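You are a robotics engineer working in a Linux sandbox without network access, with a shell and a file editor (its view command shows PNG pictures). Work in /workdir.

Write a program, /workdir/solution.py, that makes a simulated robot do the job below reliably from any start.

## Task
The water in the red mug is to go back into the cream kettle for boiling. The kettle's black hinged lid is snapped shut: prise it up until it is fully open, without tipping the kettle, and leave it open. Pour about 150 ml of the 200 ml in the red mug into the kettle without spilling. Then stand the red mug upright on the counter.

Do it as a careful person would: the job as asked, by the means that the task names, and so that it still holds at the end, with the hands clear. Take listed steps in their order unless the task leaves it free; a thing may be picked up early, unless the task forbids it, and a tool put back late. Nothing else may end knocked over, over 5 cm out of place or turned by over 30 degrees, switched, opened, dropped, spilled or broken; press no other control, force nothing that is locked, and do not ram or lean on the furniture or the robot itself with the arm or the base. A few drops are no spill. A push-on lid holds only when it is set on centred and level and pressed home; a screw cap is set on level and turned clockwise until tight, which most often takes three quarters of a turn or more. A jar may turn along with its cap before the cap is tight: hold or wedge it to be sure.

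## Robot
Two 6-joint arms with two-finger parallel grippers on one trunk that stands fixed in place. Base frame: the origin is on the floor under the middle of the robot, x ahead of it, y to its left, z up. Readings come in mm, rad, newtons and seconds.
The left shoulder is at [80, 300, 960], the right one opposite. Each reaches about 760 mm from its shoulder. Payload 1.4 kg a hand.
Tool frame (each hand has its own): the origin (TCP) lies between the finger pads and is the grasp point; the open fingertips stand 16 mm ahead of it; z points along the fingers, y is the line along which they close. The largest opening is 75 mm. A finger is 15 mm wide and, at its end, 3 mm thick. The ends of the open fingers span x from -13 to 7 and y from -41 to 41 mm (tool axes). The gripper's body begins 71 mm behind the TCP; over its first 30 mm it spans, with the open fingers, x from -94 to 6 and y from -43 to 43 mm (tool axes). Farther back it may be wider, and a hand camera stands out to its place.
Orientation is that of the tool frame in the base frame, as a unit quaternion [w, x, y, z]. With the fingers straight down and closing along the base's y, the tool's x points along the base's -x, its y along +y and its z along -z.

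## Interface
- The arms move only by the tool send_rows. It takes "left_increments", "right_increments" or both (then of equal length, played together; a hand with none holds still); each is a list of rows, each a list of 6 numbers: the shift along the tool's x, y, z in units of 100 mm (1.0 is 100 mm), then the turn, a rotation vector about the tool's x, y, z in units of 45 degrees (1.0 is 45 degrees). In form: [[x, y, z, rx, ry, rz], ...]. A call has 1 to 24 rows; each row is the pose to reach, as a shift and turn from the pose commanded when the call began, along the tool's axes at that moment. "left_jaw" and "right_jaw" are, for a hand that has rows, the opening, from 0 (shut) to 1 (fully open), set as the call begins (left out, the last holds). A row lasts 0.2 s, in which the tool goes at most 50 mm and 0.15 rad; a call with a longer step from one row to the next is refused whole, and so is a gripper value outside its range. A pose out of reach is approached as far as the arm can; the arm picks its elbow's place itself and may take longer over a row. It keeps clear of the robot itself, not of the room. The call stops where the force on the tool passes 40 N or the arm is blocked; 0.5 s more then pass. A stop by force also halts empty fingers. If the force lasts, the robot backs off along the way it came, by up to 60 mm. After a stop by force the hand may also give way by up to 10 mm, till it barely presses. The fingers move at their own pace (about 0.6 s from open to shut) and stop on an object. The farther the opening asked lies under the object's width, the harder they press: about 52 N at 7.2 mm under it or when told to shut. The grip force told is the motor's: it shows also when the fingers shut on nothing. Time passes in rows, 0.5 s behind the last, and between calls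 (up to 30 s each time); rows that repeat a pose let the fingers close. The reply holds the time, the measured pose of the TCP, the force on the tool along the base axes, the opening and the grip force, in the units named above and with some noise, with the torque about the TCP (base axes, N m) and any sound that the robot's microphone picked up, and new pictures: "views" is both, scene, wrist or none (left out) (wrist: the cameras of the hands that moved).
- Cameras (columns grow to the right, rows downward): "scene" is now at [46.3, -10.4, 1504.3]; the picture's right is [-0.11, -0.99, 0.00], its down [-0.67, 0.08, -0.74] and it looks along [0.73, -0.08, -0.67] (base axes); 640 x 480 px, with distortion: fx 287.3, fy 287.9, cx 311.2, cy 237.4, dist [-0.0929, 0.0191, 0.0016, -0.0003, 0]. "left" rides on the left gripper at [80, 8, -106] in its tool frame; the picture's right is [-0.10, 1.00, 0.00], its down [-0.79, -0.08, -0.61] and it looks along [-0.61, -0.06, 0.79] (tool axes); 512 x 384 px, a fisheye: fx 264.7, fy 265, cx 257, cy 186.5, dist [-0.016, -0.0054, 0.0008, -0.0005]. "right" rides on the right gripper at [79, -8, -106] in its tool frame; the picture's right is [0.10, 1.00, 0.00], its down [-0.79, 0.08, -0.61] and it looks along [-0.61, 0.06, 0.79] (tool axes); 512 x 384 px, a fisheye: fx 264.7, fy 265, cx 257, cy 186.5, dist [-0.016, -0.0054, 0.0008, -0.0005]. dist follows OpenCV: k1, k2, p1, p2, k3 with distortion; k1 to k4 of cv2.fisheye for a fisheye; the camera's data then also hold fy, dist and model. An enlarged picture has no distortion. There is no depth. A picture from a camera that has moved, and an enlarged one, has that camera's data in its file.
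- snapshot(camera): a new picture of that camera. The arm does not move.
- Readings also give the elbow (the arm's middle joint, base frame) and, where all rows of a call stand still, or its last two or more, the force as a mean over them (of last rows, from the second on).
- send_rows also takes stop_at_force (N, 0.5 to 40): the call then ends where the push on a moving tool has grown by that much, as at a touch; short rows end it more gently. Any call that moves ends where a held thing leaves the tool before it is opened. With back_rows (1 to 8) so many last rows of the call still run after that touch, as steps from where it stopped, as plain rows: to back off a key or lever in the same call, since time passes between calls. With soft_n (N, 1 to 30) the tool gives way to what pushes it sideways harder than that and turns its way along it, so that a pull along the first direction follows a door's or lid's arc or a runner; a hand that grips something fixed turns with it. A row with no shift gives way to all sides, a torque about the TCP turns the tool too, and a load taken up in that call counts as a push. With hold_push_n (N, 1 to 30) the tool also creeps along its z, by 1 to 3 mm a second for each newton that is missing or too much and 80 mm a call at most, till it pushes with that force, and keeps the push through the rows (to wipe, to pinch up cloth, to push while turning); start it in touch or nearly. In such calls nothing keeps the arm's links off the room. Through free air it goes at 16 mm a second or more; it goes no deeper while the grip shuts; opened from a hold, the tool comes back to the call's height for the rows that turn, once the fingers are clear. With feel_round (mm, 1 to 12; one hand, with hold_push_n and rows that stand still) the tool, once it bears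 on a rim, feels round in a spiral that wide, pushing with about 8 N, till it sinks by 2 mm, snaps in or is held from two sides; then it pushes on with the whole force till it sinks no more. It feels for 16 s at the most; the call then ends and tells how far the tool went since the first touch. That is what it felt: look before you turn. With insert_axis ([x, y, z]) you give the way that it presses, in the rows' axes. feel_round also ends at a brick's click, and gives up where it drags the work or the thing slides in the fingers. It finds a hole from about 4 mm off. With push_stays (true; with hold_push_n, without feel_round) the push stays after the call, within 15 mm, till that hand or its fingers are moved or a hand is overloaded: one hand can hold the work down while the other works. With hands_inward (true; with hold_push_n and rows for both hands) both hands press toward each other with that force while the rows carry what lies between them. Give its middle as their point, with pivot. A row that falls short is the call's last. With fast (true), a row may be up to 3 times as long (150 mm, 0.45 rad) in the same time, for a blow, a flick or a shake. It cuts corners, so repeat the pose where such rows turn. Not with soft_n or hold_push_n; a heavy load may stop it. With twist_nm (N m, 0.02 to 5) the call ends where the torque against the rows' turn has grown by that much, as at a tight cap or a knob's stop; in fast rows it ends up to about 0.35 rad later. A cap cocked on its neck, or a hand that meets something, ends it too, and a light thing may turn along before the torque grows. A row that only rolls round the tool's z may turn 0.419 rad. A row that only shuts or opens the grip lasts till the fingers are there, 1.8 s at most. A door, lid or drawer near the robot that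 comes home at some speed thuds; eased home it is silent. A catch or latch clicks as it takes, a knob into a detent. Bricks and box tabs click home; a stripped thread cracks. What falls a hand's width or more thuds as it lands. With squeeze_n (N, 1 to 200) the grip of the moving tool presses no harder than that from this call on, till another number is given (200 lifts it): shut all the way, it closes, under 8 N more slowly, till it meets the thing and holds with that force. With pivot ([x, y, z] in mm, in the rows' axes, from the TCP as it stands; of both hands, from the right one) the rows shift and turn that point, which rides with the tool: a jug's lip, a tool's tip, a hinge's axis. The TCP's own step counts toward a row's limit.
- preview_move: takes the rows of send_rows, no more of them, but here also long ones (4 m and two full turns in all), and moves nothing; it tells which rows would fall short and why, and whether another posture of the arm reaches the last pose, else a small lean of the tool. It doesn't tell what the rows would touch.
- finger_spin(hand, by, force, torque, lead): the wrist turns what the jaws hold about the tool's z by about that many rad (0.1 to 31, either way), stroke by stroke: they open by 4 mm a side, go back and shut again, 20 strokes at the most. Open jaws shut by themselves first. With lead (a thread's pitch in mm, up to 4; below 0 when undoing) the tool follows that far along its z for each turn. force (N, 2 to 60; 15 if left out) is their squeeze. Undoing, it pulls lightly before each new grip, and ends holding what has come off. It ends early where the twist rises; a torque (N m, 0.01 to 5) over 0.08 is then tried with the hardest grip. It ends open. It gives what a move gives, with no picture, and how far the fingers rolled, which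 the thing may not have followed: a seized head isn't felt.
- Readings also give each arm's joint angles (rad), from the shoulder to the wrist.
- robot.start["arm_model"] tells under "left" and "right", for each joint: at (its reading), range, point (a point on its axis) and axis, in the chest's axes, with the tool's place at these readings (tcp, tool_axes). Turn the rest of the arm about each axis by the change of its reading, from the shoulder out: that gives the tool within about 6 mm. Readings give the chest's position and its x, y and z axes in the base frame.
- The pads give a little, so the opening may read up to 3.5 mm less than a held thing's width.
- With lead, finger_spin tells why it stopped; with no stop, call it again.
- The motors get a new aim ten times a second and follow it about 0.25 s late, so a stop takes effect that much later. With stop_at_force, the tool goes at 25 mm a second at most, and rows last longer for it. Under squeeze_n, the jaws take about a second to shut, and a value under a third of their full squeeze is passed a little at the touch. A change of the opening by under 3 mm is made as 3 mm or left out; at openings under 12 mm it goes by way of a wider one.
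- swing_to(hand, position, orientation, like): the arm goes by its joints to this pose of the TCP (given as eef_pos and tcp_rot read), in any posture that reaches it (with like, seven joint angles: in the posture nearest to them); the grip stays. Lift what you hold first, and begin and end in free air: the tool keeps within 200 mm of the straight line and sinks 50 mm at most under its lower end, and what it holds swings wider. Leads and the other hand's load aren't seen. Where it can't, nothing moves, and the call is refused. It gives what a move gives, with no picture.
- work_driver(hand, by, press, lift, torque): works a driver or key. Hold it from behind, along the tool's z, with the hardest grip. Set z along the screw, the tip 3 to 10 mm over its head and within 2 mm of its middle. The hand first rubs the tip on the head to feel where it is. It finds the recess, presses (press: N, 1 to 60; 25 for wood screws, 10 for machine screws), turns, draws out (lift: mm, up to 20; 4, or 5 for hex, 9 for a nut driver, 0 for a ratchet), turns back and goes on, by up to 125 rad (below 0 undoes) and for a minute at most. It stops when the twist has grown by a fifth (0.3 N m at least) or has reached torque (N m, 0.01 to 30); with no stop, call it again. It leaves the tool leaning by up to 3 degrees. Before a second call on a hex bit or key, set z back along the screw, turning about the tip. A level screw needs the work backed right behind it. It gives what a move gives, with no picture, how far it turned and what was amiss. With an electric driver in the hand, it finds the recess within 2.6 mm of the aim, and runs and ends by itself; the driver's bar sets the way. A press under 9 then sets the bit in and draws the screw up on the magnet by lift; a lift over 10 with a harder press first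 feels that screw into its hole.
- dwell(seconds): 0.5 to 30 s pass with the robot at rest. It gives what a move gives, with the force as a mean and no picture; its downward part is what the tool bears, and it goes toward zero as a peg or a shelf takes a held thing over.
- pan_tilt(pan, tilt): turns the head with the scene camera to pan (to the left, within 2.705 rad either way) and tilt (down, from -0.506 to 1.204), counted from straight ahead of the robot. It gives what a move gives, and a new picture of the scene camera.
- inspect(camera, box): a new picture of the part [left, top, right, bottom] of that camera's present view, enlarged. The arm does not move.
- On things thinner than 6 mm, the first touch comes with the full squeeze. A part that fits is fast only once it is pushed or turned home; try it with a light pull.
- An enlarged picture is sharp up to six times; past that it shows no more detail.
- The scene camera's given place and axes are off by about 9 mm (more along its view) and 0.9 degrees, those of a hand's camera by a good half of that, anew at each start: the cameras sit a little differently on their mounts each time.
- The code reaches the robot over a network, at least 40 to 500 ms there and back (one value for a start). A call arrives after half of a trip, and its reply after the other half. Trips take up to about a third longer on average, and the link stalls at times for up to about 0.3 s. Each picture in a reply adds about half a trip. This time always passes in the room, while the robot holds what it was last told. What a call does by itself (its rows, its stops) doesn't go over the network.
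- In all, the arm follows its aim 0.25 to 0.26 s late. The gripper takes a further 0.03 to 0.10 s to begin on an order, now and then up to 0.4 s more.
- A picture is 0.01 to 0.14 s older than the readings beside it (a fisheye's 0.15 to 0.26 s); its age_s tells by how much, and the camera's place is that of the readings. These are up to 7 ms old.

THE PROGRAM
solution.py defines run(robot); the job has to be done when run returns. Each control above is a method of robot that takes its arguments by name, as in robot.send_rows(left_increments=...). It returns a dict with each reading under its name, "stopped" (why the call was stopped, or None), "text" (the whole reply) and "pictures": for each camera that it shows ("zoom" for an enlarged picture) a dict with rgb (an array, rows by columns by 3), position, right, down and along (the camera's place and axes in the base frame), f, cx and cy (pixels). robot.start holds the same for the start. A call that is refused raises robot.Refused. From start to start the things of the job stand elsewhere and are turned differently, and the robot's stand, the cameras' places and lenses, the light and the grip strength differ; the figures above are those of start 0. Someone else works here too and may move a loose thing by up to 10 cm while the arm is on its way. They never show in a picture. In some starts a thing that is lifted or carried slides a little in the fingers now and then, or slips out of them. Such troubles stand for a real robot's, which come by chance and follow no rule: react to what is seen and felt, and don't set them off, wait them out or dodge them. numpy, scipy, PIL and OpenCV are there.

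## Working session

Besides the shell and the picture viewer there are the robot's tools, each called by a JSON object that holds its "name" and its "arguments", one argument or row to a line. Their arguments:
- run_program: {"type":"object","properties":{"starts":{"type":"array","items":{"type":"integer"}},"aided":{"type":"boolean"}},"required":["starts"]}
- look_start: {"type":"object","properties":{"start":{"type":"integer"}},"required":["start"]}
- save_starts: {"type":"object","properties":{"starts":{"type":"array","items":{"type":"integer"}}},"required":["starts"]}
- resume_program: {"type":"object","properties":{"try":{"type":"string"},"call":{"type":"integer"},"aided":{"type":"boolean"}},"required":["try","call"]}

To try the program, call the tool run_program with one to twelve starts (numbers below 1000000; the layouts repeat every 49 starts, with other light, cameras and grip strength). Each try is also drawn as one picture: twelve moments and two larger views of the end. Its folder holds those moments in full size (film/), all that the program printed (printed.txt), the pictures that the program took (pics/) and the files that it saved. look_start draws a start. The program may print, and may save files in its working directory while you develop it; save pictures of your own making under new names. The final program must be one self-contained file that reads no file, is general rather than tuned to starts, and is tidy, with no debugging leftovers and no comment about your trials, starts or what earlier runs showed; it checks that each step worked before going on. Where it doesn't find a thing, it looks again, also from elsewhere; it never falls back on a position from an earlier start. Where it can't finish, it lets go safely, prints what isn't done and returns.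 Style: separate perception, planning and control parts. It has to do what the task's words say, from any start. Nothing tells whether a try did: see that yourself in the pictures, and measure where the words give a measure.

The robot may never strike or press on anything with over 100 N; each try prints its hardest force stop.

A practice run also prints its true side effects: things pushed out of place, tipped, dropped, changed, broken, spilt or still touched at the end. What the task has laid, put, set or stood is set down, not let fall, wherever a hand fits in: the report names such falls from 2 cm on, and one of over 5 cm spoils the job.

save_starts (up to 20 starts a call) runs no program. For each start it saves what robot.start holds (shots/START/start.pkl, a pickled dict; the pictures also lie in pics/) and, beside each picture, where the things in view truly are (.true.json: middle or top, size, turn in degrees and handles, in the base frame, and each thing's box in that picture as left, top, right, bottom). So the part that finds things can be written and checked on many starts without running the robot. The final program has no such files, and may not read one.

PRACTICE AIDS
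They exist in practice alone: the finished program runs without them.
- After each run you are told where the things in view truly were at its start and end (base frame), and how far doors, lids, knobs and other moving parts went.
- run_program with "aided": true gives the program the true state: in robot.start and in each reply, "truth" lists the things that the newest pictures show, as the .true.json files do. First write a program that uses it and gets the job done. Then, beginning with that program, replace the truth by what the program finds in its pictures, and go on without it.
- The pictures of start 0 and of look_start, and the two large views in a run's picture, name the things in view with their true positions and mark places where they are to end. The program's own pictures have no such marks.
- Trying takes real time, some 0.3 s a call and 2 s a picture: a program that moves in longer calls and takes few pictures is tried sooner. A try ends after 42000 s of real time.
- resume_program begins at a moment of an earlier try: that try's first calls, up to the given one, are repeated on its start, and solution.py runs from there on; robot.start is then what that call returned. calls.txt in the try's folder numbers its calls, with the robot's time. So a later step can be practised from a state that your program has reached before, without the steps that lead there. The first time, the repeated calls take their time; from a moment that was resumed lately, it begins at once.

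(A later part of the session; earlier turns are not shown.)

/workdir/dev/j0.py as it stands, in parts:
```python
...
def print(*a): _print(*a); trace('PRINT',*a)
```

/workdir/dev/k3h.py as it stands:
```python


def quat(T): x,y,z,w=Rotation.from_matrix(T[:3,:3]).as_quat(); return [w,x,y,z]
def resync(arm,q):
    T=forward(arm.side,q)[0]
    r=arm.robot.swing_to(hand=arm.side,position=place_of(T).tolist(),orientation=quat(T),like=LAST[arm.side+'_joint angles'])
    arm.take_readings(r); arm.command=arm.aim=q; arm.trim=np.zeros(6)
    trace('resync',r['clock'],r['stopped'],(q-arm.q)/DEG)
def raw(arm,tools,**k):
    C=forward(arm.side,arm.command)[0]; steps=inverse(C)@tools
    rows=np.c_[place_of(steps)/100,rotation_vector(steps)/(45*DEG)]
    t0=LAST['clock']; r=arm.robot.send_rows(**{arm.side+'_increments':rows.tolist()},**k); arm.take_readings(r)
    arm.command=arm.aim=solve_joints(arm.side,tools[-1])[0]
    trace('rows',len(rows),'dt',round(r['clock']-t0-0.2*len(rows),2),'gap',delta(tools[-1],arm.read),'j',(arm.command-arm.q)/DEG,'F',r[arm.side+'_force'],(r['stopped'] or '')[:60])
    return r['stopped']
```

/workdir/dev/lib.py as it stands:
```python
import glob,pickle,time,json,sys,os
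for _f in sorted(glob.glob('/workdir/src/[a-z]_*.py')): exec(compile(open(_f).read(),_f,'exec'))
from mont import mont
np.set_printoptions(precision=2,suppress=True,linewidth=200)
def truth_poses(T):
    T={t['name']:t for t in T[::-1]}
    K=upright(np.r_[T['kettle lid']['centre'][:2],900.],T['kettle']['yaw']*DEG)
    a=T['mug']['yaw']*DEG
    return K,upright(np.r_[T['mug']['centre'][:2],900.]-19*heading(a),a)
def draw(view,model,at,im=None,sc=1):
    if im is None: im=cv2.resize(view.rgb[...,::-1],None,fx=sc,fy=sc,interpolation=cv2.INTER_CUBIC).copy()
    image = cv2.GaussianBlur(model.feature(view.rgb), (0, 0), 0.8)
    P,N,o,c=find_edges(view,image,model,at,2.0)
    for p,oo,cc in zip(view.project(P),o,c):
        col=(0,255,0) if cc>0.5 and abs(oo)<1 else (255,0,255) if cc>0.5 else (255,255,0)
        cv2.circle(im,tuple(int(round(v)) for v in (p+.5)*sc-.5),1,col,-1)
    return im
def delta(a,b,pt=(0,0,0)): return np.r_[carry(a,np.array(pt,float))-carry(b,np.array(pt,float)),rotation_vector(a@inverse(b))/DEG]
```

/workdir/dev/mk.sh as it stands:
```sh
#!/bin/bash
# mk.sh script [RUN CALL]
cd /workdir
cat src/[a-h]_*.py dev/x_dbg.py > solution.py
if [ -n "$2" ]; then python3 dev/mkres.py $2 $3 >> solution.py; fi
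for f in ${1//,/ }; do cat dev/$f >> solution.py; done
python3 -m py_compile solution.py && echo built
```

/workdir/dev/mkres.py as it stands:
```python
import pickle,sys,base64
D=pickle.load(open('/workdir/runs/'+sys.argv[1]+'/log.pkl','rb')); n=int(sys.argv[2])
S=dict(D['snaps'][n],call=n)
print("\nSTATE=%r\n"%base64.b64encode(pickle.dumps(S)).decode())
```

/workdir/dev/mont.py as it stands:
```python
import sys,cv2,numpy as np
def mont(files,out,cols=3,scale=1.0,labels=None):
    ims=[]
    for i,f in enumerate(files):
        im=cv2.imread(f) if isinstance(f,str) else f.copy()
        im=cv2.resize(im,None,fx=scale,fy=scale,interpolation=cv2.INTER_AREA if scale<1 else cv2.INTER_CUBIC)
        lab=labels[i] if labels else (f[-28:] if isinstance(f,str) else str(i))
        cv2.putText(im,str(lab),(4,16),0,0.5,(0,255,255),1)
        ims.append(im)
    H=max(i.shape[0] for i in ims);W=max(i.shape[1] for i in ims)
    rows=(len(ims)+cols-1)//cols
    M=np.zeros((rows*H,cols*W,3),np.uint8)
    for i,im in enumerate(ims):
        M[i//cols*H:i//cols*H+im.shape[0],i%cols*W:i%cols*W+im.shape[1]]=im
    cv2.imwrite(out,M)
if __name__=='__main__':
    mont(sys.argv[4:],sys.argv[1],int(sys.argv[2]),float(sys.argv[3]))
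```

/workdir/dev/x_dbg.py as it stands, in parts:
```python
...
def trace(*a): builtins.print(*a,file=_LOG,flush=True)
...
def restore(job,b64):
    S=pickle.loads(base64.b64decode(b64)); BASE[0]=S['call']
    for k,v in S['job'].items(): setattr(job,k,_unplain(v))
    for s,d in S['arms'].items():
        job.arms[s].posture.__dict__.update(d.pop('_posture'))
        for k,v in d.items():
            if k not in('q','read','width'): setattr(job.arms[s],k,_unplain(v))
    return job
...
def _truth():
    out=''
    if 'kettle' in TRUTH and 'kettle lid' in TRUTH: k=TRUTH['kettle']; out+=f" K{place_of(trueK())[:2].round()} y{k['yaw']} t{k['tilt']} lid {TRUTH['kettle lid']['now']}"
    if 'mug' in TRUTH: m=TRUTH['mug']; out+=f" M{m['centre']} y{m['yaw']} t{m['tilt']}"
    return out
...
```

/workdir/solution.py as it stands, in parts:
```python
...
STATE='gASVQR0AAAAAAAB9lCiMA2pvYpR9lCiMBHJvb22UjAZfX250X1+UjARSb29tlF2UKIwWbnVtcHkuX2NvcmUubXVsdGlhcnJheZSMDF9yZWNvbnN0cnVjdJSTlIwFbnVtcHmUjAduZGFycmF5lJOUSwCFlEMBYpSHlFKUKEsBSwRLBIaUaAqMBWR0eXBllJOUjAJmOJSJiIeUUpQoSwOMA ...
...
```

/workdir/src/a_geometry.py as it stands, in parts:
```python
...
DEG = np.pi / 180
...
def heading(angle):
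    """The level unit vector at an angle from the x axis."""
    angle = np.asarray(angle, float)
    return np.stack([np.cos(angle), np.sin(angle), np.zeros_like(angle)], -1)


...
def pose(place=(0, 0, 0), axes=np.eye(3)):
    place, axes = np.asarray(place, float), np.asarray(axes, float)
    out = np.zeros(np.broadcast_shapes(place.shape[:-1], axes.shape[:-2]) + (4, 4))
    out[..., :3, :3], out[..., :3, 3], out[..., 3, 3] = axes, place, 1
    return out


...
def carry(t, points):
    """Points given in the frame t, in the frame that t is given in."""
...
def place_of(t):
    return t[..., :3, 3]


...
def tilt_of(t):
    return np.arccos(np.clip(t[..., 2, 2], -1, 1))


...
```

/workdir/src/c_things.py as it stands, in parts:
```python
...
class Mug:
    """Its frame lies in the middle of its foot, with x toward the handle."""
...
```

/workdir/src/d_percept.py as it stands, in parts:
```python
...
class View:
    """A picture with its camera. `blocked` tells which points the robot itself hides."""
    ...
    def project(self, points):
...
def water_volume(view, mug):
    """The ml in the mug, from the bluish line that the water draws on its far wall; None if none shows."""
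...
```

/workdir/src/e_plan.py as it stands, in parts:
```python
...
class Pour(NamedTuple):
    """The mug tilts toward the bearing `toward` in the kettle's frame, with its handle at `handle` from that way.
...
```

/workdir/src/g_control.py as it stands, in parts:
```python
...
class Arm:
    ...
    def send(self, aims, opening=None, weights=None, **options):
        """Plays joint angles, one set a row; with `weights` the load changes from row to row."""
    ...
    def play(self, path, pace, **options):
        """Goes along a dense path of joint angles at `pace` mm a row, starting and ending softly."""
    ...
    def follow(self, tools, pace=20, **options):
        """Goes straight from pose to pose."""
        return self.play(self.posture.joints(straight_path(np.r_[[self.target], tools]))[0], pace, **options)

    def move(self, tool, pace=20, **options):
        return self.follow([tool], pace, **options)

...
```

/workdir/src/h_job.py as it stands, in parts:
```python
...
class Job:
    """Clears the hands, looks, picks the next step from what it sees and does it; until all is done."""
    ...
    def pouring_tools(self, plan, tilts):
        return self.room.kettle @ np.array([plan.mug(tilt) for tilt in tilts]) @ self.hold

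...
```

```bash
cd /workdir; grep -h "lid_angle" runs/02[0-5]_*/trace.txt | grep -v "lid_angle \(82\|70\|58\|42\)" | sed 's/K\[.*\] y[-0-9.]* t/t/; s/M\[.*//' | sort | head -70; cat src/d_percept.py
```

```text
   lid_angle 0.0 [ -4. -21. -17. -10. -14. -14.] 0.3  t0
   lid_angle 0.0 [ -6. -14. -19. -19. -19. -19.] 0.29  t0
   lid_angle 0.0 [ 21.  13.  15.  14. -10.] 0.55  t0
   lid_angle 0.0 [18. 14. 15. -9. -7.] 0.49  t0
   lid_angle 0.0 [22. 16. 15. 13. -8.] 0.55  t0
   lid_angle 0.0 [23. 17. 21. 22. -5.] 0.53  t0
   lid_angle 12.0 [  2.  13.  21.   7. -11.  -7.] 0.64  t0
   lid_angle 12.0 [  4.  17.  18.  -2.  -4. -11.] 0.6  t0
   lid_angle 12.0 [ 2.  7. 34. 24.  3. -2.] 0.71  t0
   lid_angle 12.0 [ 2.  9. 17. 11. -2.] 0.66  t0
   lid_angle 12.0 [ 2. 14. 15.  7.  1.] 0.61  t0
   lid_angle 12.0 [ 4. -1. 14.  4. -7.] 0.49  t0
   lid_angle 12.0 [ 5.  5. 27. 18. -1.  1.] 0.65  t0
   lid_angle 12.0 [ 5. 13. 22. 15. -4.] 0.7  t0
   lid_angle 12.0 [ 6. 16. 19. 17.  0.] 0.72  t0
   lid_angle 12.0 [ 7.  9. 19. 15. -2.] 0.66  t0
   lid_angle 12.0 [ 8.  4. 32. 24.  3.  2.] 0.68  t0
   lid_angle 12.0 [-2.  1. 15.  6. -4. -6.] 0.59  t0
   lid_angle 12.0 [-5.  4. 16.  5.  2.] 0.55  t0
   lid_angle 12.0 [10.  7. 33. 25.  3. -0.] 0.71  t0
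   lid_angle 12.0 [13.  3. 19. 19. 10.] 0.64  t0
   lid_angle 12.0 [15. 12. 18.  7. -9.] 0.49  t0
   lid_angle 12.0 [16. -0. 26. 21.  1.] 0.64  t0
   lid_angle 12.0 [17.  7. 25. 18. 13. -9.] 0.59  t0
   lid_angle 12.0 [21.  9. 33. 25. 19.] 0.65  t0
   lid_angle 12.0 [23.  6. 33. 22. 13. -1.] 0.67  t0
   lid_angle 18.0 [13.  7. 15. 22. 12.] 0.79  t0
   lid_angle 6.0 [ 1. 17. 15.  8. -9. -6.] 0.63  t0
   lid_angle 7.0 [ 8. 20. 20.  8. -5.] 0.58  t0


# ======================================================================================
# Perception
# ======================================================================================

class View:
    """A picture with its camera. `blocked` tells which points the robot itself hides."""

    def __init__(self, picture, moved=np.eye(4), blocked=None):
        self.rgb, self.blocked = picture["rgb"], blocked
        self.pose = moved @ pose(picture["position"], np.array([picture[k] for k in ("right", "down", "along")]).T)
        self.eye = place_of(self.pose)
        self.focal = np.array([picture["f"], picture.get("fy", picture["f"])])
        self.centre = np.array([picture["cx"], picture["cy"]])
        self.lens = np.array(picture.get("dist", np.zeros(5)), float)
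        self.fisheye = picture.get("model") == "fisheye"
        self.size = np.array(self.rgb.shape[1::-1])

    def project(self, points):
        c = (np.asarray(points, float) - self.eye) @ self.pose[:3, :3]
        k = self.lens
        if self.fisheye:
            radius = norm(c[..., :2]) + 1e-9
            angle = np.arctan2(radius, c[..., 2])
            a2 = np.minimum(angle, 1.5) ** 2
            flat = c[..., :2] * (angle * (1 + a2 * (k[0] + a2 * (k[1] + a2 * (k[2] + a2 * k[3])))) / radius)[..., None]
        else:
            x, y = (c[..., i] / np.maximum(c[..., 2], 1) for i in (0, 1))
            r2 = np.minimum(x * x + y * y, 3)
            gain = 1 + r2 * (k[0] + r2 * (k[1] + r2 * k[4]))
            flat = np.stack([x * gain + 2 * k[2] * x * y + k[3] * (r2 + 2 * x * x),
                             y * gain + k[2] * (r2 + 2 * y * y) + 2 * k[3] * x * y], -1)
        return flat * self.focal + self.centre

    def shows(self, points, border=2):
        pixels = self.project(points)
        inside = ((pixels >= border) & (pixels <= self.size - 1 - border)).all(-1)
        return inside & (norm(pixels - self.centre) < 1.05 * self.focal[0]) if self.fisheye else inside

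    def sample(self, image, points):
        pixels = self.project(points).astype(np.float32)
        rows = pixels.reshape(-1, pixels.shape[-2], 2)
        values = cv2.remap(image, rows[..., 0], rows[..., 1], cv2.INTER_LINEAR, borderMode=cv2.BORDER_REPLICATE)
        return values.reshape(pixels.shape[:-1] + image.shape[2:])

    def grain(self, point):
        """The size of a pixel at a point."""
        return norm(point - self.eye) / self.focal[0]

    def box_round(self, point, half):
        """The box for an enlarged picture that shows `half` above and below a point."""
        size = np.minimum(half / self.grain(point) * np.array([4 / 3, 1]), self.size / 2 - 1)
        middle = np.clip(self.project(point), size, self.size - size)
        return [int(round(v)) for v in np.r_[middle - size, middle + size]]


def find_edges(view, image, model, at, reach):
    """Searches across each edge of the model's outline for the picture's edge.

    Gives the points, their normals, how far along these the edge lies, and how clear it is (0 to 1).
    """
    points, normals, kinds = model.outline(carry(inverse(at), view.eye))
    points, normals = carry(at, points), normals @ at[:3, :3].T
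    seen = view.shows(points + reach * normals) & view.shows(points - reach * normals)
    if view.blocked is not None:
        seen &= ~view.blocked(view.eye, points)
    points, normals, kinds = points[seen], normals[seen], kinds[seen]
    if not len(points):
        return points, normals, np.zeros(0), np.zeros(0)
    step = max(reach / 12, 0.5 * view.grain(points.mean(0)))
    count = int(np.ceil(reach / step))
    offsets = np.arange(-count - 3, count + 4) * step
    profile = view.sample(image, points[:, None] + offsets[:, None] * normals[:, None])
    rise = (profile[:, 4:] + profile[:, 3:-1] - profile[:, 1:-3] - profile[:, :-4]) / 2
    offsets = offsets[2:-2]
    contrast = np.array([model.CONTRAST[kind] for kind in kinds])[:, None]
    merit = np.tanh(rise / contrast / 2) * (1 - 0.5 * (offsets / reach) ** 2)
    best, rows = merit[:, 1:-1].argmax(1) + 1, np.arange(len(points))
    before, peak, after = (rise[rows, best + k] for k in (-1, 0, 1))
    shift = np.clip(0.5 * (after - before) / np.maximum(2 * peak - before - after, 1e-6), -1, 1)
    return points, normals, offsets[best] + shift * step, np.clip(peak / contrast[:, 0], 0, 1)


class Sighting(NamedTuple):
    """Where a model was found, the share of its outline that lies on edges, and how firmly these fix it."""
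    pose: np.ndarray
    score: float
    points: int
    firmness: np.ndarray

    def support(self):
        """The evidence in all: a long outline that fits counts for more than a short one."""
        return (self.score - 0.35) * self.points


def spread_of(shift, tilt=0.0, yaw=0.0, height=None):
    """The covariance of a pose: three shifts and three turns."""
    return np.diag(np.square([shift, shift, shift if height is None else height, tilt, tilt, yaw]) + 1e-8)


def offset_of(at, guess, middle):
    """The shift of a middle point and the turn that lead from one pose to another."""
    return np.concatenate([carry(at, middle) - carry(guess, middle), rotation_vector(at @ inverse(guess))], -1)


def fit(view, model, guess, spread, reaches=(10, 6, 4, 2.5, 2, 1.5), start=None):
    """Finds the pose at which a model's outline lies on the picture's edges, given a guess and its spread."""
    image = cv2.GaussianBlur(model.feature(view.rgb), (0, 0), 0.8)
    at, stiffness = guess if start is None else start, np.linalg.inv(spread)
    for reach in reaches:
        points, normals, offsets, clear = find_edges(view, image, model, at, reach)
        if len(points) < 12:
            return Sighting(at, 0.0, 0, np.zeros((6, 6)))
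        middle, strayed = carry(at, model.MIDDLE), offset_of(at, guess, model.MIDDLE)
        rows = np.c_[normals, np.cross(points - middle, normals)]
        move, scale = np.zeros(6), reach
        for _ in range(6):
            weights = clear ** 2 / (1 + ((offsets - rows @ move) / scale) ** 2) ** 2 / (0.3 + 0.2 * reach) ** 2
            firmness = rows.T @ (weights[:, None] * rows)
            move = np.linalg.solve(firmness + stiffness, rows.T @ (weights * offsets) - stiffness @ strayed)
            scale = max(0.6 * scale, 0.35 * reach)
        at = pose(move[:3]) @ turn_about(middle, move[3:]) @ at
    tolerance = max(1.0, 1.5 * view.grain(middle))
    return Sighting(at, float(np.mean(clear * (np.abs(offsets - rows @ move) < tolerance))), len(points), firmness)


def edge_agreement(view, image, model, at, shifts, step):
    """How well the model's outline lies on edges of the picture, for each of some shifts of the model."""
    points, normals, kinds = model.outline(carry(inverse(at), view.eye))
    points, normals = carry(at, points), normals @ at[:3, :3].T
    if view.blocked is not None:
        free = ~view.blocked(view.eye, points)
        points, normals, kinds = points[free], normals[free], kinds[free]
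    if not len(points):
        return np.zeros(len(shifts))
    contrast = np.array([model.CONTRAST[kind] for kind in kinds])
    blurred = cv2.GaussianBlur(image, (0, 0), max(0.6, 0.5 * step / view.grain(points.mean(0))))
    points = points + shifts[:, None]
    rise = view.sample(blurred, points + 0.7 * step * normals) - view.sample(blurred, points - 0.7 * step * normals)
    return ((np.tanh(rise / contrast / 1.5) - 0.2) * view.shows(points)).sum(-1)


def best_apart(scores, places, spacing, count):
    """The indices of the highest scores whose places lie some way apart."""
    scores, chosen = scores.copy(), []
    while len(chosen) < count and np.isfinite(scores).any():
        chosen.append(int(np.argmax(scores)))
        scores[norm(places - places[chosen[-1]]) < spacing] = -np.inf
    return chosen


def search(view, model, guess, spread, span):
    """As fit, for a model that may lie up to `span` from the guess."""
    along = unit(carry(guess, model.MIDDLE) - view.eye)
    axes = tool_pose((0, 0, 0), along, view.pose[:3, 0])[:3, :3]
    across = np.arange(-span, span + 1, 4.0)
    shifts = np.stack(np.meshgrid(across, across, np.linspace(-0.6, 0.6, 5) * span), -1).reshape(-1, 3)
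    scores = edge_agreement(view, model.feature(view.rgb), model, guess, shifts @ axes.T, 4.0)
    starts = [guess] + [pose(axes @ shifts[k]) @ guess for k in best_apart(scores, shifts[:, :2], 10, 3)]
    return max((fit(view, model, guess, spread, (10, 8, 6, 4, 2.5, 2, 1.5), start) for start in starts), key=Sighting.support)


def places_on_counter(view, step):
    """A grid of places on the counter that the view shows."""
    x, y = np.meshgrid(np.arange(280, 860, step), np.arange(-480, 481, step))
    places = np.stack([x.ravel(), y.ravel(), np.full(x.size, COUNTER)], -1)
    return places[view.shows(places + 60 * Z, 12)]


def front_edge(view):
    """How far ahead the counter's top begins: where the yellow of the cupboards under it ends."""
    ahead, rgb = np.arange(230.0, 600, 2), view.rgb.astype(np.float32)
    places = np.stack(np.broadcast_arrays(ahead[:, None], np.arange(-250, 251, 10), COUNTER), -1)
    yellow = np.median(view.sample((rgb[..., 0] + rgb[..., 1] - 2 * rgb[..., 2]) / (rgb.sum(-1) + 30), places), axis=1)
    return ahead[8 + np.argmax(np.convolve(yellow, np.repeat([-1, 1], 8), "valid"))] + 20


def sample_round(view, image, places, spots):
    """An image's values at spots (radius, angle from the side that faces the eye, height) round upright axes."""
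    radius, angle, height = np.array(spots, float).T
    out = heading(bearing(view.eye - places)[:, None] + angle * DEG)
    return view.sample(image, places[:, None] + radius[:, None] * out + height[:, None] * Z)


def spot_kettle(view):
    """Likely places of the kettle in a wide view: a pale body with a dark top and a dark band at its foot."""
    places, image = places_on_counter(view, 6), cv2.GaussianBlur(brightness(view.rgb), (0, 0), 0.8)
    body = sample_round(view, image, places, [(80 - z / 10, a, z) for a in range(-60, 61, 20) for z in (35, 80, 125, 170)])
    top = sample_round(view, image, places, [(r, a, 200) for a in range(0, 360, 30) for r in (25, 46)])
    band = sample_round(view, image, places, [(79, a, 9) for a in range(-50, 51, 10)])
    scores = np.percentile(body, 50, axis=1) - 0.6 * top.mean(1) - 0.4 * band.mean(1)
    return [places[k] for k in best_apart(scores, places, 80, 3) if scores[k] > 0.25]


def spot_mug(view):
    """Likely places of the red mug in a wide view: a red body under a pale mouth."""
    places, image = places_on_counter(view, 6), np.clip(redness(view.rgb) / 0.3, 0, 1)
    body = sample_round(view, image, places, [(39, a, z) for a in range(-60, 61, 20) for z in (12, 35, 58, 82)])
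    mouth = sample_round(view, image, places, [(26, a, 95) for a in range(0, 360, 45)])
    scores = body.mean(1) - 0.5 * mouth.mean(1)
    return [places[k] for k in best_apart(scores, places, 60, 2) if scores[k] > 0.3]


def find_standing(view, model, place):
    """Fits a thing that stands near a place in the head's enlarged view, at any turn."""
    image, spread = model.feature(view.rgb), spread_of(15, 1 * DEG, 0.15, 9)
    across = np.arange(-12, 13, 4.0)
    shifts = np.stack(np.meshgrid(across, across, [0.0]), -1).reshape(-1, 3)
    yaws = np.arange(0, 360, 10) * DEG
    scores = np.array([edge_agreement(view, image, model, upright(place, yaw), shifts, 4.0) for yaw in yaws])
    guesses = [upright(place + shifts[scores[k].argmax()], yaws[k]) for k in best_apart(scores.max(1), heading(yaws), 0.3, 4)]
    return max((fit(view, model, guess, spread) for guess in guesses), key=Sighting.support)


def stand_on_counter(model, at):
    """The upright pose on the counter that lies nearest to a fitted one."""
    return upright(np.r_[carry(at, model.MIDDLE)[:2], COUNTER], yaw_of(at))


def lid_angle(view, kettle, spread, angles):
    """Of some angles of the lid, the one at which the kettle's outline agrees best with the picture."""
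    return max(angles, key=lambda angle: fit(view, Kettle(angle), kettle, spread).support())


def find_held(view, mug, pads):
    """Fits a held mug near a pose; if it is not there, also where it would be had it swung and slid between the pads."""
    swing = 0.15 * np.r_[np.cross(mug[:3, 1], carry(mug, Mug.MIDDLE) - pads), mug[:3, 1]]
    model, spread = Mug(), spread_of(2, 0.03, 0.03) + np.outer(swing, swing)
    sightings = [fit(view, model, mug, spread, (4, 2.5, 2, 1.5))]
    if sightings[0].score < 0.75:
        guesses = [pose(-slide * mug[:3, 2]) @ turn_about(pads, -droop * DEG * mug[:3, 1]) @ mug
                   for slide in range(0, 31, 5) for droop in range(-12, 33, 4)]
        image = model.feature(view.rgb)
        scores = [edge_agreement(view, image, model, guess, np.zeros((1, 3)), 4.0)[0] for guess in guesses]
        sightings += [fit(view, model, guesses[k], spread, (4, 2.5, 2, 1.5)) for k in np.argsort(scores)[-3:]]
    return max(sightings, key=lambda sighting: sighting.support() - 0.2 * gap(sighting.pose, mug)[0])


def water_volume(view, mug):
    """The ml in the mug, from the bluish line that the water draws on its far wall; None if none shows."""
    eye, up = carry(inverse(mug), view.eye), mug[2, :3]
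    wall = Mug.BORE * heading(bearing(eye) + np.pi + np.linspace(-1.1, 1.1, 41))
    heights = np.arange(Mug.FLOOR, Mug.HEIGHT - 6, 0.25)
    points = wall + (heights[:, None] - wall @ up / up[2])[..., None] * Z
    share = (Mug.HEIGHT - points[..., 2]) / (eye[2] - points[..., 2])
    seen = (norm((points + share[..., None] * (eye - points))[..., :2]) < Mug.BORE - 1.5)[:-24]
    rgb = view.rgb.astype(np.float32)
    tint = view.sample((rgb[..., 1] + rgb[..., 2] - 2 * rgb[..., 0]) / (rgb.sum(-1) + 30), carry(mug, points))
    ridge = tint[12:-12] - np.maximum(tint[:-24], tint[24:])
    scores = np.convolve((ridge * seen).sum(1) / (seen.sum(1) + 5), np.ones(3) / 3, "same")
    if scores.max() < 0.012:
        return None
    return np.pi * Mug.BORE ** 2 * (heights[12 + scores.argmax()] - Mug.FLOOR) / 1000


class Posture:
    """An arm's kinematics, with what its camera has shown of how the true pose differs from the read one.

    A Kalman filter holds an offset for each joint, and a shift and turn of the tool that drift as it moves.
    """

    def __init__(self, side):
        self.side, self.state = side, np.zeros(12)
        self.spread = np.diag(np.square(np.r_[[2.5 * DEG] * 6, [8.0] * 3, [1.0 * DEG] * 3]))

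    def tool(self, q, state=None):
        state = self.state if state is None else state
        return forward(self.side, q + state[..., :6])[0] @ pose(state[..., 6:9], rotation(state[..., 9:]))

    def joints(self, tool):
        """The joint angles for tool poses, and how far they stay from any limit (in degrees, or 2 mm of reach)."""
        q, spare = solve_joints(self.side, tool @ inverse(pose(self.state[6:9], rotation(self.state[9:]))), 12 * DEG)
        q = q - self.state[:6]
        return q, np.minimum(np.minimum(q - JOINT_LOW, JOINT_HIGH - q).min(-1) / DEG, spare / 2)

    def loosen(self, shift, turn):
        self.spread[6:, 6:] += spread_of(shift, turn, turn)

    def sensitivity(self, q, point):
        """How a point that rides with the tool shifts and turns with each part of the state."""
        tool = self.tool(q)
        return offset_of(self.tool(q, self.state + 1e-4 * np.eye(12)), tool, carry(inverse(tool), point)).T / 1e-4

    def spread_at(self, q, point):
        rows = self.sensitivity(q, point)
        return rows @ self.spread @ rows.T

    def learn(self, q, model, expected, spread, sighting):
        """Takes in that a thing, expected at a pose with this spread in all, was seen elsewhere."""
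        rows, stiffness = self.sensitivity(q, carry(expected, model.MIDDLE)), np.linalg.inv(spread)
        gain = self.spread @ rows.T @ stiffness
        self.state = self.state - gain @ offset_of(sighting.pose, expected, model.MIDDLE)
        self.spread = self.spread - gain @ (spread - np.linalg.inv(stiffness + sighting.firmness / 8)) @ gain.T
```

```bash
cd /workdir; grep -B3 -A2 "lid_angle 0.0 \[ -" runs/02[0-5]_*/trace.txt | cut -c1-220; sed -n '/^class Lid/,/^class Mug/p' src/c_things.py
```

```text
runs/022_start36/trace.txt-   look Kettle 0.7 span 60 off [-5.1  3.  -0.1  0.6  0.   0.3]
runs/022_start36/trace.txt-   look Kettle 0.68 span 17 off [ 1.  -0.5  2.   0.1  0.1  0.1]
runs/022_start36/trace.txt-   look Kettle 0.67 span 12 off [ 1.4 -2.  -0.6  0.   0.  -0.1]
runs/022_start36/trace.txt:   lid_angle 0.0 [ -6. -14. -19. -19. -19. -19.] 0.29  K[534.  67.] y19.0 t0 lid -0.0 M[555.0, -196.0, 947.0] y-130.0 t0
runs/022_start36/trace.txt-52s #27 ! open_lid Trouble('the lid stays shut')  K[532.  66.] y19.0 t0 lid -0.0 M[555.0, -196.0, 947.0] y-130.0 t0
runs/022_start36/trace.txt-PRINT Trouble: the lid stays shut.
--
runs/023_start24/trace.txt-   follow 5 lag [ 4.7  3.5 19.3  0.4 -4.4  0.1]  K[554. 225.] y-104.0 t0 lid -0.0 M[446.0, -32.0, 947.0] y-105.0 t0
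runs/023_start24/trace.txt-   follow 8 lag [ 0.3 -4.3  0.1  0.3 -0.1  0. ]  K[554. 217.] y-104.0 t0 lid -0.0 M[446.0, -32.0, 947.0] y-105.0 t0
runs/023_start24/trace.txt-   follow 5 lag [ 3.7  1.6 -7.1  0.   1.   1. ]  K[554. 217.] y-104.0 t0 lid -0.0 M[446.0, -32.0, 947.0] y-105.0 t0
runs/023_start24/trace.txt:   lid_angle 0.0 [ -4. -21. -17. -10. -14. -14.] 0.3  K[554. 217.] y-104.0 t0 lid -0.0 M[446.0, -32.0, 947.0] y-105.0 t0
runs/023_start24/trace.txt-   follow 8 lag [-0.9 -9.1 -2.8 -1.2  0.6 -1.4]  K[552. 220.] y-103.0 t0 lid -0.0 M[446.0, -32.0, 947.0] y-105.0 t0
runs/023_start24/trace.txt-130s #58 ! open_lid Trouble('the lid stays shut')  K[552. 220.] y-103.0 t0 lid -0.0 M[446.0, -32.0, 947.0] y-105.0 t0
class Lid:
    """The kettle's lid at an angle, in the kettle's frame."""
    HINGE = np.array([58.0, 0.0, 199.0])
    FULLY_OPEN = 82 * DEG
    RADIUS, BRIM_Z, RISE, CUT = 58.7, 198.7, 8.8, -43.0
    PLUG_R, PLUG_Z = 52.0, 191.5
    KNOB = np.array([-14.5, 0.0, 221.5])
    KNOB_R, KNOB_HALF, NECK_R = 11.7, 5.7, 4.9
    CONTRAST = {"dark": 0.35}
    feature = staticmethod(brightness)

    def __init__(self, angle):
        self.angle, self.pose = angle, turn_about(self.HINGE, angle * Y)
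        self.undo = inverse(self.pose)

    def disc_distance(self, points):
        points = carry(self.undo, points)
        radius = norm(points[..., :2])
        top = 209 - 6 * np.minimum(radius / 56, 1) ** 2
        return corner_distance(np.maximum(radius - 56, self.CUT - points[..., 0]),
                               np.maximum(points[..., 2] - top, 193 - points[..., 2]))

    def knob_distance(self, points):
        return segment_distance(carry(self.undo, points), self.KNOB - 10 * Z, self.KNOB - 3 * Z) - 12

    def outline(self, eye):
        lines = Outline(carry(self.undo, eye))
        rings = [(self.PLUG_R, self.PLUG_Z), (self.RADIUS, self.BRIM_Z - 2)]
        rings += [(self.RADIUS * np.cos(a), self.BRIM_Z + self.RISE * np.sin(a)) for a in np.linspace(0, 1.4, 8)]
        cloud = np.concatenate([r * heading(np.arange(0, 360, 6) * DEG) + z * Z for r, z in rings])
        lines.hull(np.maximum(cloud, (self.CUT, -np.inf, 0)), "dark")
        disc = len(lines.result()[0])
        lines.spheroid(self.KNOB, self.KNOB_R, self.KNOB_HALF, 28, "dark")
        lines.keep(lambda p: norm((p - self.KNOB)[:, :2]) + 3 * (p[:, 2] - self.KNOB[2] + self.KNOB_HALF) > 12)
        lines.tube(np.linspace(self.KNOB - 13 * Z, self.KNOB - 8 * Z, 3), self.NECK_R, "dark")
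        points, normals, kinds = lines.result()
        over_spout = (points[:, 0] < self.CUT + 1) & (self.angle < 5 * DEG)
        points, normals = carry(self.pose, points), normals @ self.pose[:3, :3].T
        # Black on black shows no edge: drop what has the knob or the disc before or behind it.
        behind = points - 130 * unit(eye - points)
        seen = np.r_[~hidden(eye, behind[:disc], self.knob_distance, 260, 1.0),
                     ~hidden(eye, behind[disc:], self.disc_distance, 260, 1.5)]
        seen &= ~hidden(eye, points, Kettle.body_distance, 220, -1.0) & (Kettle.body_distance(points) > 0.5) & ~over_spout
        return points[seen], normals[seen], kinds[seen]


class Kettle:
    """Its frame lies on the counter under the middle of its mouth, with x toward the handle.

    With no angle given for the lid, the outline is that of the parts which do not depend on it.
    """
    HEIGHT, FOOT_RADIUS, RIM_RADIUS, BAND = 196.0, 79.3, 59.6, 16.2
    RING_R, RING_Z = 58.6, 195.8
    BASE_R, BASE_Z = 78.3, 1.9
    MOUTH_R, MOUTH_Z = 56.0, 195.5
    SPOUT = np.array([(-48.0, 29.0), (-58.0, 19.0), (-68.0, 9.5), (-73.0, 3.0)])
    HANDLE = np.array([(62, 176.7), (80, 178.6), (95.6, 179.7), (107.1, 176.5), (116.5, 168.5), (121.8, 156.3),
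                       (124.1, 115), (126.5, 75), (124.7, 60), (116, 48.3), (103.6, 42.1), (79, 36.1)])
    HANDLE_RADIUS = 11.1
    SWITCH = np.array([(32, -71, 22), (50, -110, 24)], float)
    MIDDLE = np.array([0.0, 0.0, 150.0])
    CONTRAST = {"dark": 0.35, "faint": 0.1}
    feature = staticmethod(brightness)

    def __init__(self, lid=None):
        self.lid = lid

    @classmethod
    def body_distance(cls, points):
        return cone_distance(points, cls.HEIGHT, cls.FOOT_RADIUS + 1, cls.RIM_RADIUS)

    @classmethod
    def handle_distance(cls, points):
        return polyline_distance(points, np.insert(cls.HANDLE[[0, 2, 4, 5, 7, 9, 11]], 1, 0, axis=1)) - cls.HANDLE_RADIUS

    def distance(self, points):
        lid = Lid(self.lid)
        return np.minimum.reduce([self.body_distance(points), self.handle_distance(points),
                                  lid.disc_distance(points), lid.knob_distance(points),
                                  segment_distance(points, (-50, 0, 180), (-68, 0, 184)) - 13,
                                  segment_distance(points, *self.SWITCH) - 14])

    def outline(self, eye):
        lines = Outline(eye)
        heights = np.linspace(25, 175, 16)
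        lines.flanks(heights, np.interp(heights, [self.BAND, self.HEIGHT], [self.FOOT_RADIUS, self.RIM_RADIUS]), "faint", -1)
        near = lines.arc_facing_eye(65 * DEG, 22)
        lines.ring(self.FOOT_RADIUS, self.BAND, near, "dark", (0, 1))
        lines.ring(self.BASE_R, self.BASE_Z, near, "dark", (0, -1))
        lines.tube(strip_y(self.HANDLE, 7)[1:-1], self.HANDLE_RADIUS, "dark")
        if self.lid is not None and self.lid < 5 * DEG:
            half = np.arccos(self.RING_R / max(norm(eye[:2]), 70))
            lines.ring(self.RING_R, self.RING_Z, lines.arc_facing_eye(half, 28), "dark", (0, -1))
            lines.keep(lambda p: (p[:, 0] > Lid.CUT + 3) & (p[:, 0] < 55))
        if self.lid is not None and eye[2] > self.HEIGHT + 20:
            side = np.r_[self.MOUTH_R * heading(np.arange(24, 140, 8) * DEG)[:, :2], self.SPOUT]
            mouth = resample(np.r_[side, side[::-1] * (1, -1)], 5)
            lines.curve(np.insert(mouth, 2, self.MOUTH_Z, axis=1), np.insert(mouth, 2, 0, axis=1), "dark")
            lines.keep(lambda p: (p[:, 0] < Lid.CUT - 2) | (self.lid > 60 * DEG))
        points, normals, kinds = lines.result()
        seen = ~hidden(eye, points, self.body_distance, 220, -2.5) & ~hidden(eye, points, self.handle_distance, 220, -3.5)
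        if self.lid is None:
            return points[seen], normals[seen], kinds[seen]
        lid = Lid(self.lid)
        seen &= ~hidden(eye, points, lid.disc_distance, 220, 1.0 if self.lid > 5 * DEG else -2.0)
        return [np.r_[own[seen], more] for own, more in zip((points, normals, kinds), lid.outline(eye))]


class Mug:
```

```bash
cd /workdir; cat > dev/k4.py <<'EOF'

@guarded
def run(robot):
    J=restore(Job(robot),STATE); arm=J.arms[J.taken.side]
    if J.water>150:
        plan=Pour(10*DEG,90*DEG,10.0,12.0); arm.follow(J.pouring_tools(plan,np.linspace(25,0,4)*DEG),15)
        arm.move(pose((-110,-60,-60))@arm.target,20)
    q=arm.aim.copy(); s=-np.sign(q[5]) if abs(q[5])>15*DEG else 1
    trace(q/DEG,s)
    e=q.copy(); e[5]=s*115*DEG; e[3]-=15*DEG
    arm.play(np.linspace(q,e,20)[1:],40); arm.send([arm.aim]*10); trace(_truth())
EOF
dev/mk.sh k3h.py,k4.py 025_start47 90
```

```text
built
```

{"name": "resume_program", "arguments": {
  "try": "025_start47",
  "call": 90,
  "aided": true
}}

```text
start 47: the program ran to its end; ended at 179 s after 4 calls; force stops 0; side effects: mug red tipped; spilled 200 ml or g; mug red is still touched; something was spilt; picture: runs/032_start47/film.png
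truly, at the start (base frame, mm): kettle lid middle [604.0, 123.0, 1099.0], turned to -0.0 degrees (shut 0.0, open 82.0); mug middle [461.0, -81.0, 947.0], turned -177.0 degrees; kettle middle [605.0, 151.0, 998.0], turned 90.0 degrees; tea counter top [560.0, 50.0, 900.0], turned -90.0 degrees; sponge middle [500.0, 580.0, 916.0]; parts carton middle [548.0, -294.0, 533.0], turned -93.0 degrees; left tea cupboard door middle [395.0, 445.0, 477.0], turned to 0.0 degrees (shut 0.0, open 100.0)
truly, at the end (base frame, mm): kettle lid middle [574.0, 160.0, 1156.0], turned to 82.0 degrees (shut 0.0, open 82.0); mug middle [423.0, -139.0, 1148.0], turned 139.0 degrees; kettle middle [565.0, 140.0, 998.0], turned 63.0 degrees; tea counter top [560.0, 50.0, 900.0], turned -90.0 degrees
truly, parts that move: kettle lid turns from 0 (shut) to 82 (open) degrees: -0 at the start, -0 to 82 on the way, 82 at the end; left tea cupboard door turns from 0 (shut) to 100 (open) degrees: 0 at the start, 0 to 0 on the way, 0 at the end
```

```bash
cd /workdir; cut -c1-220 runs/032_start47/trace.txt; dev/mk.sh k3h.py,k4.py 025_start36 172
```

```text
[-67.5  19.2  76.2  38.3  45.4 -43.1] 1.0
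 K[552. 115.] y63.0 t0 lid 82.0 M[423.0, -139.0, 1148.0] y139.0 t117
real 301 calls 4 in calls 301
built
```

{"name": "resume_program", "arguments": {
  "try": "025_start36",
  "call": 172,
  "aided": true
}}

```text
start 36: the program ran to its end; ended at 380 s after 2 calls; force stops 0; side effects: mug red tipped; spilled 56 ml or g; mug red is still touched; something was spilt; picture: runs/033_start36/film.png
truly, at the start (base frame, mm): kettle lid middle [512.0, 57.0, 1099.0], turned to -0.0 degrees (shut 0.0, open 82.0); mug middle [555.0, -196.0, 947.0], turned -130.0 degrees; kettle middle [539.0, 65.0, 998.0], turned 19.0 degrees; tea counter top [510.0, 0.0, 900.0], turned -90.0 degrees; sponge middle [450.0, 530.0, 916.0]; kettle switch middle [593.0, -18.0, 922.0], turned to -0.0 degrees (shut 0.0, open 14.0)
truly, at the end (base frame, mm): kettle lid middle [560.0, 73.0, 1156.0], turned to 81.9 degrees (shut 0.0, open 82.0); mug middle [301.0, 56.0, 1153.0], turned -132.0 degrees; kettle middle [539.0, 65.0, 998.0], turned 19.0 degrees; sponge middle [450.0, 530.0, 916.0]; kettle switch middle [594.0, -18.0, 922.0], turned to 0.0 degrees (shut 0.0, open 14.0)
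truly, parts that move: kettle lid turns from 0 (shut) to 82 (open) degrees: -0 at the start, -0 to 81.9 on the way, 81.9 at the end; kettle switch turns from 0 (shut) to 14 (open) degrees: -0 at the start, -0 to -0 on the way, 0 at the end
```

```bash
cd /workdir; cat > dev/y3.py <<'EOF'
from lib import *
def mkview(e):
    v=View.__new__(View); v.__dict__.update(e['view']); v.rgb=e['rgb']; v.blocked=None; return v
ims=[]
for f in sys.argv[1:]:
    L=pickle.load(open(f+'/log.pkl','rb'))['looks']
    for e in L:
        if e.get('model')=='Mug' and not e['view']['fisheye'] and e['score']>0.5:
            v=mkview(e); w=water_volume(v,e['found'])
            if w is None or w<150:
                print(f,e['clock'],e.get('tag'),round(e['score'],2),w,place_of(e['found']),tilt_of(e['found'])/DEG)
                im=cv2.resize(v.rgb[...,::-1],None,fx=1,fy=1).copy()
                if w is not None:
                    P=carry(e['found'],Mug.BORE*heading(np.arange(0,360,20)*DEG)+(Mug.FLOOR+w*1000/np.pi/Mug.BORE**2)*Z)
                    for p in v.project(P): cv2.circle(im,tuple(int(round(x)) for x in p),1,(0,255,0),-1)
                ims.append(im)
cv2.imwrite('out/v1.png',np.vstack([np.hstack(ims[i:i+2]) for i in range(0,min(len(ims)//2*2,4),2)]))
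EOF
dev/r y3 runs/025_start36 runs/025_start47; sed -n '/^class Mug/,/^class Fin/p' src/c_things.py
```

```text
runs/025_start36 375.8 None 0.88 41.57151748770863 [326.06  34.78 974.53] 0.9253811501736752
runs/025_start36 402.7 standing 0.91 None [ 586.59 -174.59  896.32] 0.6912620003592462
runs/025_start47 641.4 None 0.92 36.62252731060046 [311.75 116.09 974.33] 2.7888642188584534
runs/025_start47 674.0 standing 0.85 None [ 553.42 -123.4   895.36] 0.2706276020279
runs/025_start47 711.6 standing 0.85 None [ 553.39 -123.38  895.4 ] 0.26669280731075334
runs/025_start47 722.2 standing 0.84 None [ 553.38 -123.37  895.39] 0.26552689041021627
runs/025_start47 759.8 standing 0.85 None [ 553.4  -123.38  895.37] 0.2681426723789958
class Mug:
    """Its frame lies in the middle of its foot, with x toward the handle."""
    HEIGHT, RADIUS, BORE, FLOOR = 95.0, 39.5, 35.5, 7.5
    LOW_RADIUS = 38.2
    FOOT_R, FOOT_Z, FOOT_TUBE = 33.0, 5.0, 5.0
    LIP_R, LIP_Z = 38.1, 95.0
    FAR_R, FAR_Z = 39.5, 95.2
    HANDLE = np.array([(43.4, 78.3), (51, 81), (58, 80.4), (64.3, 75.8), (69.5, 69), (72.3, 61), (72, 52.5),
                       (69.3, 44.2), (65, 36.6), (60, 29.3), (53.6, 22.6), (45.8, 18.4)])
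    HANDLE_RADIUS, HANDLE_WIDE = 4.2, 7.2
    MIDDLE = np.array([0.0, 0.0, 60.0])
    CONTRAST = {"dark": 0.07, "faint": 0.03}

    @staticmethod
    def feature(rgb):
        return -redness(rgb)

    def body_distance(self, points):
        return cone_distance(points, self.HEIGHT, self.RADIUS, self.RADIUS)

    def handle_distance(self, points):
        return polyline_distance(points, np.insert(self.HANDLE[[0, 2, 4, 6, 9, 11]], 1, 0, axis=1)) - self.HANDLE_WIDE

    def distance(self, points):
        return np.minimum(self.body_distance(points), segment_distance(points, (55, 0, 35), (58, 0, 68)) - 18)

    def outline(self, eye):
        lines = Outline(eye)
        heights = np.linspace(12, 88, 16)
        lines.flanks(heights, np.interp(heights, [12, 88], [self.LOW_RADIUS, self.RADIUS]), "dark")
        if norm(eye[:2]) > 1.3 * self.RADIUS:
            half = 0.9 * np.arccos(self.RADIUS / norm(eye[:2]))
            near, far = lines.arc_facing_eye(half, 24), lines.arc_facing_eye(np.pi - 1.2 * half, 26, np.pi)
            if eye[2] > 5:
                lines.ring(self.FOOT_R, self.FOOT_Z, near, "dark", (0, -1), self.FOOT_TUBE)
            else:
                lines.ring(self.FOOT_R, self.FOOT_Z, far, "dark", (0, -1), self.FOOT_TUBE)
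            lines.ring(self.LIP_R, self.LIP_Z, near, "dark", (0, 1))
        else:
            far = lines.arc_facing_eye(np.pi, 48)
        if eye[2] > self.HEIGHT:
            lines.ring(self.FAR_R, self.FAR_Z, far, "faint", (1, 0))
        body = len(lines.result()[0])
        lines.tube(strip_y(self.HANDLE, 4)[1:-1], self.HANDLE_RADIUS, "dark", self.HANDLE_WIDE)
        points, normals, kinds = lines.result()
        # The handle is paler than the body, so in front of it its edges face the other way.
        behind = points - 130 * unit(eye - points)
        normals[body:][hidden(eye, behind[body:], self.body_distance, 130, -1.0)] *= -1
        seen = np.r_[~hidden(eye, behind[:body], self.handle_distance, 260, 0.5),
                     ~hidden(eye, points[body:], self.body_distance, 130, 1.0)]
        return points[seen], normals[seen], kinds[seen]


class Fingers:
```

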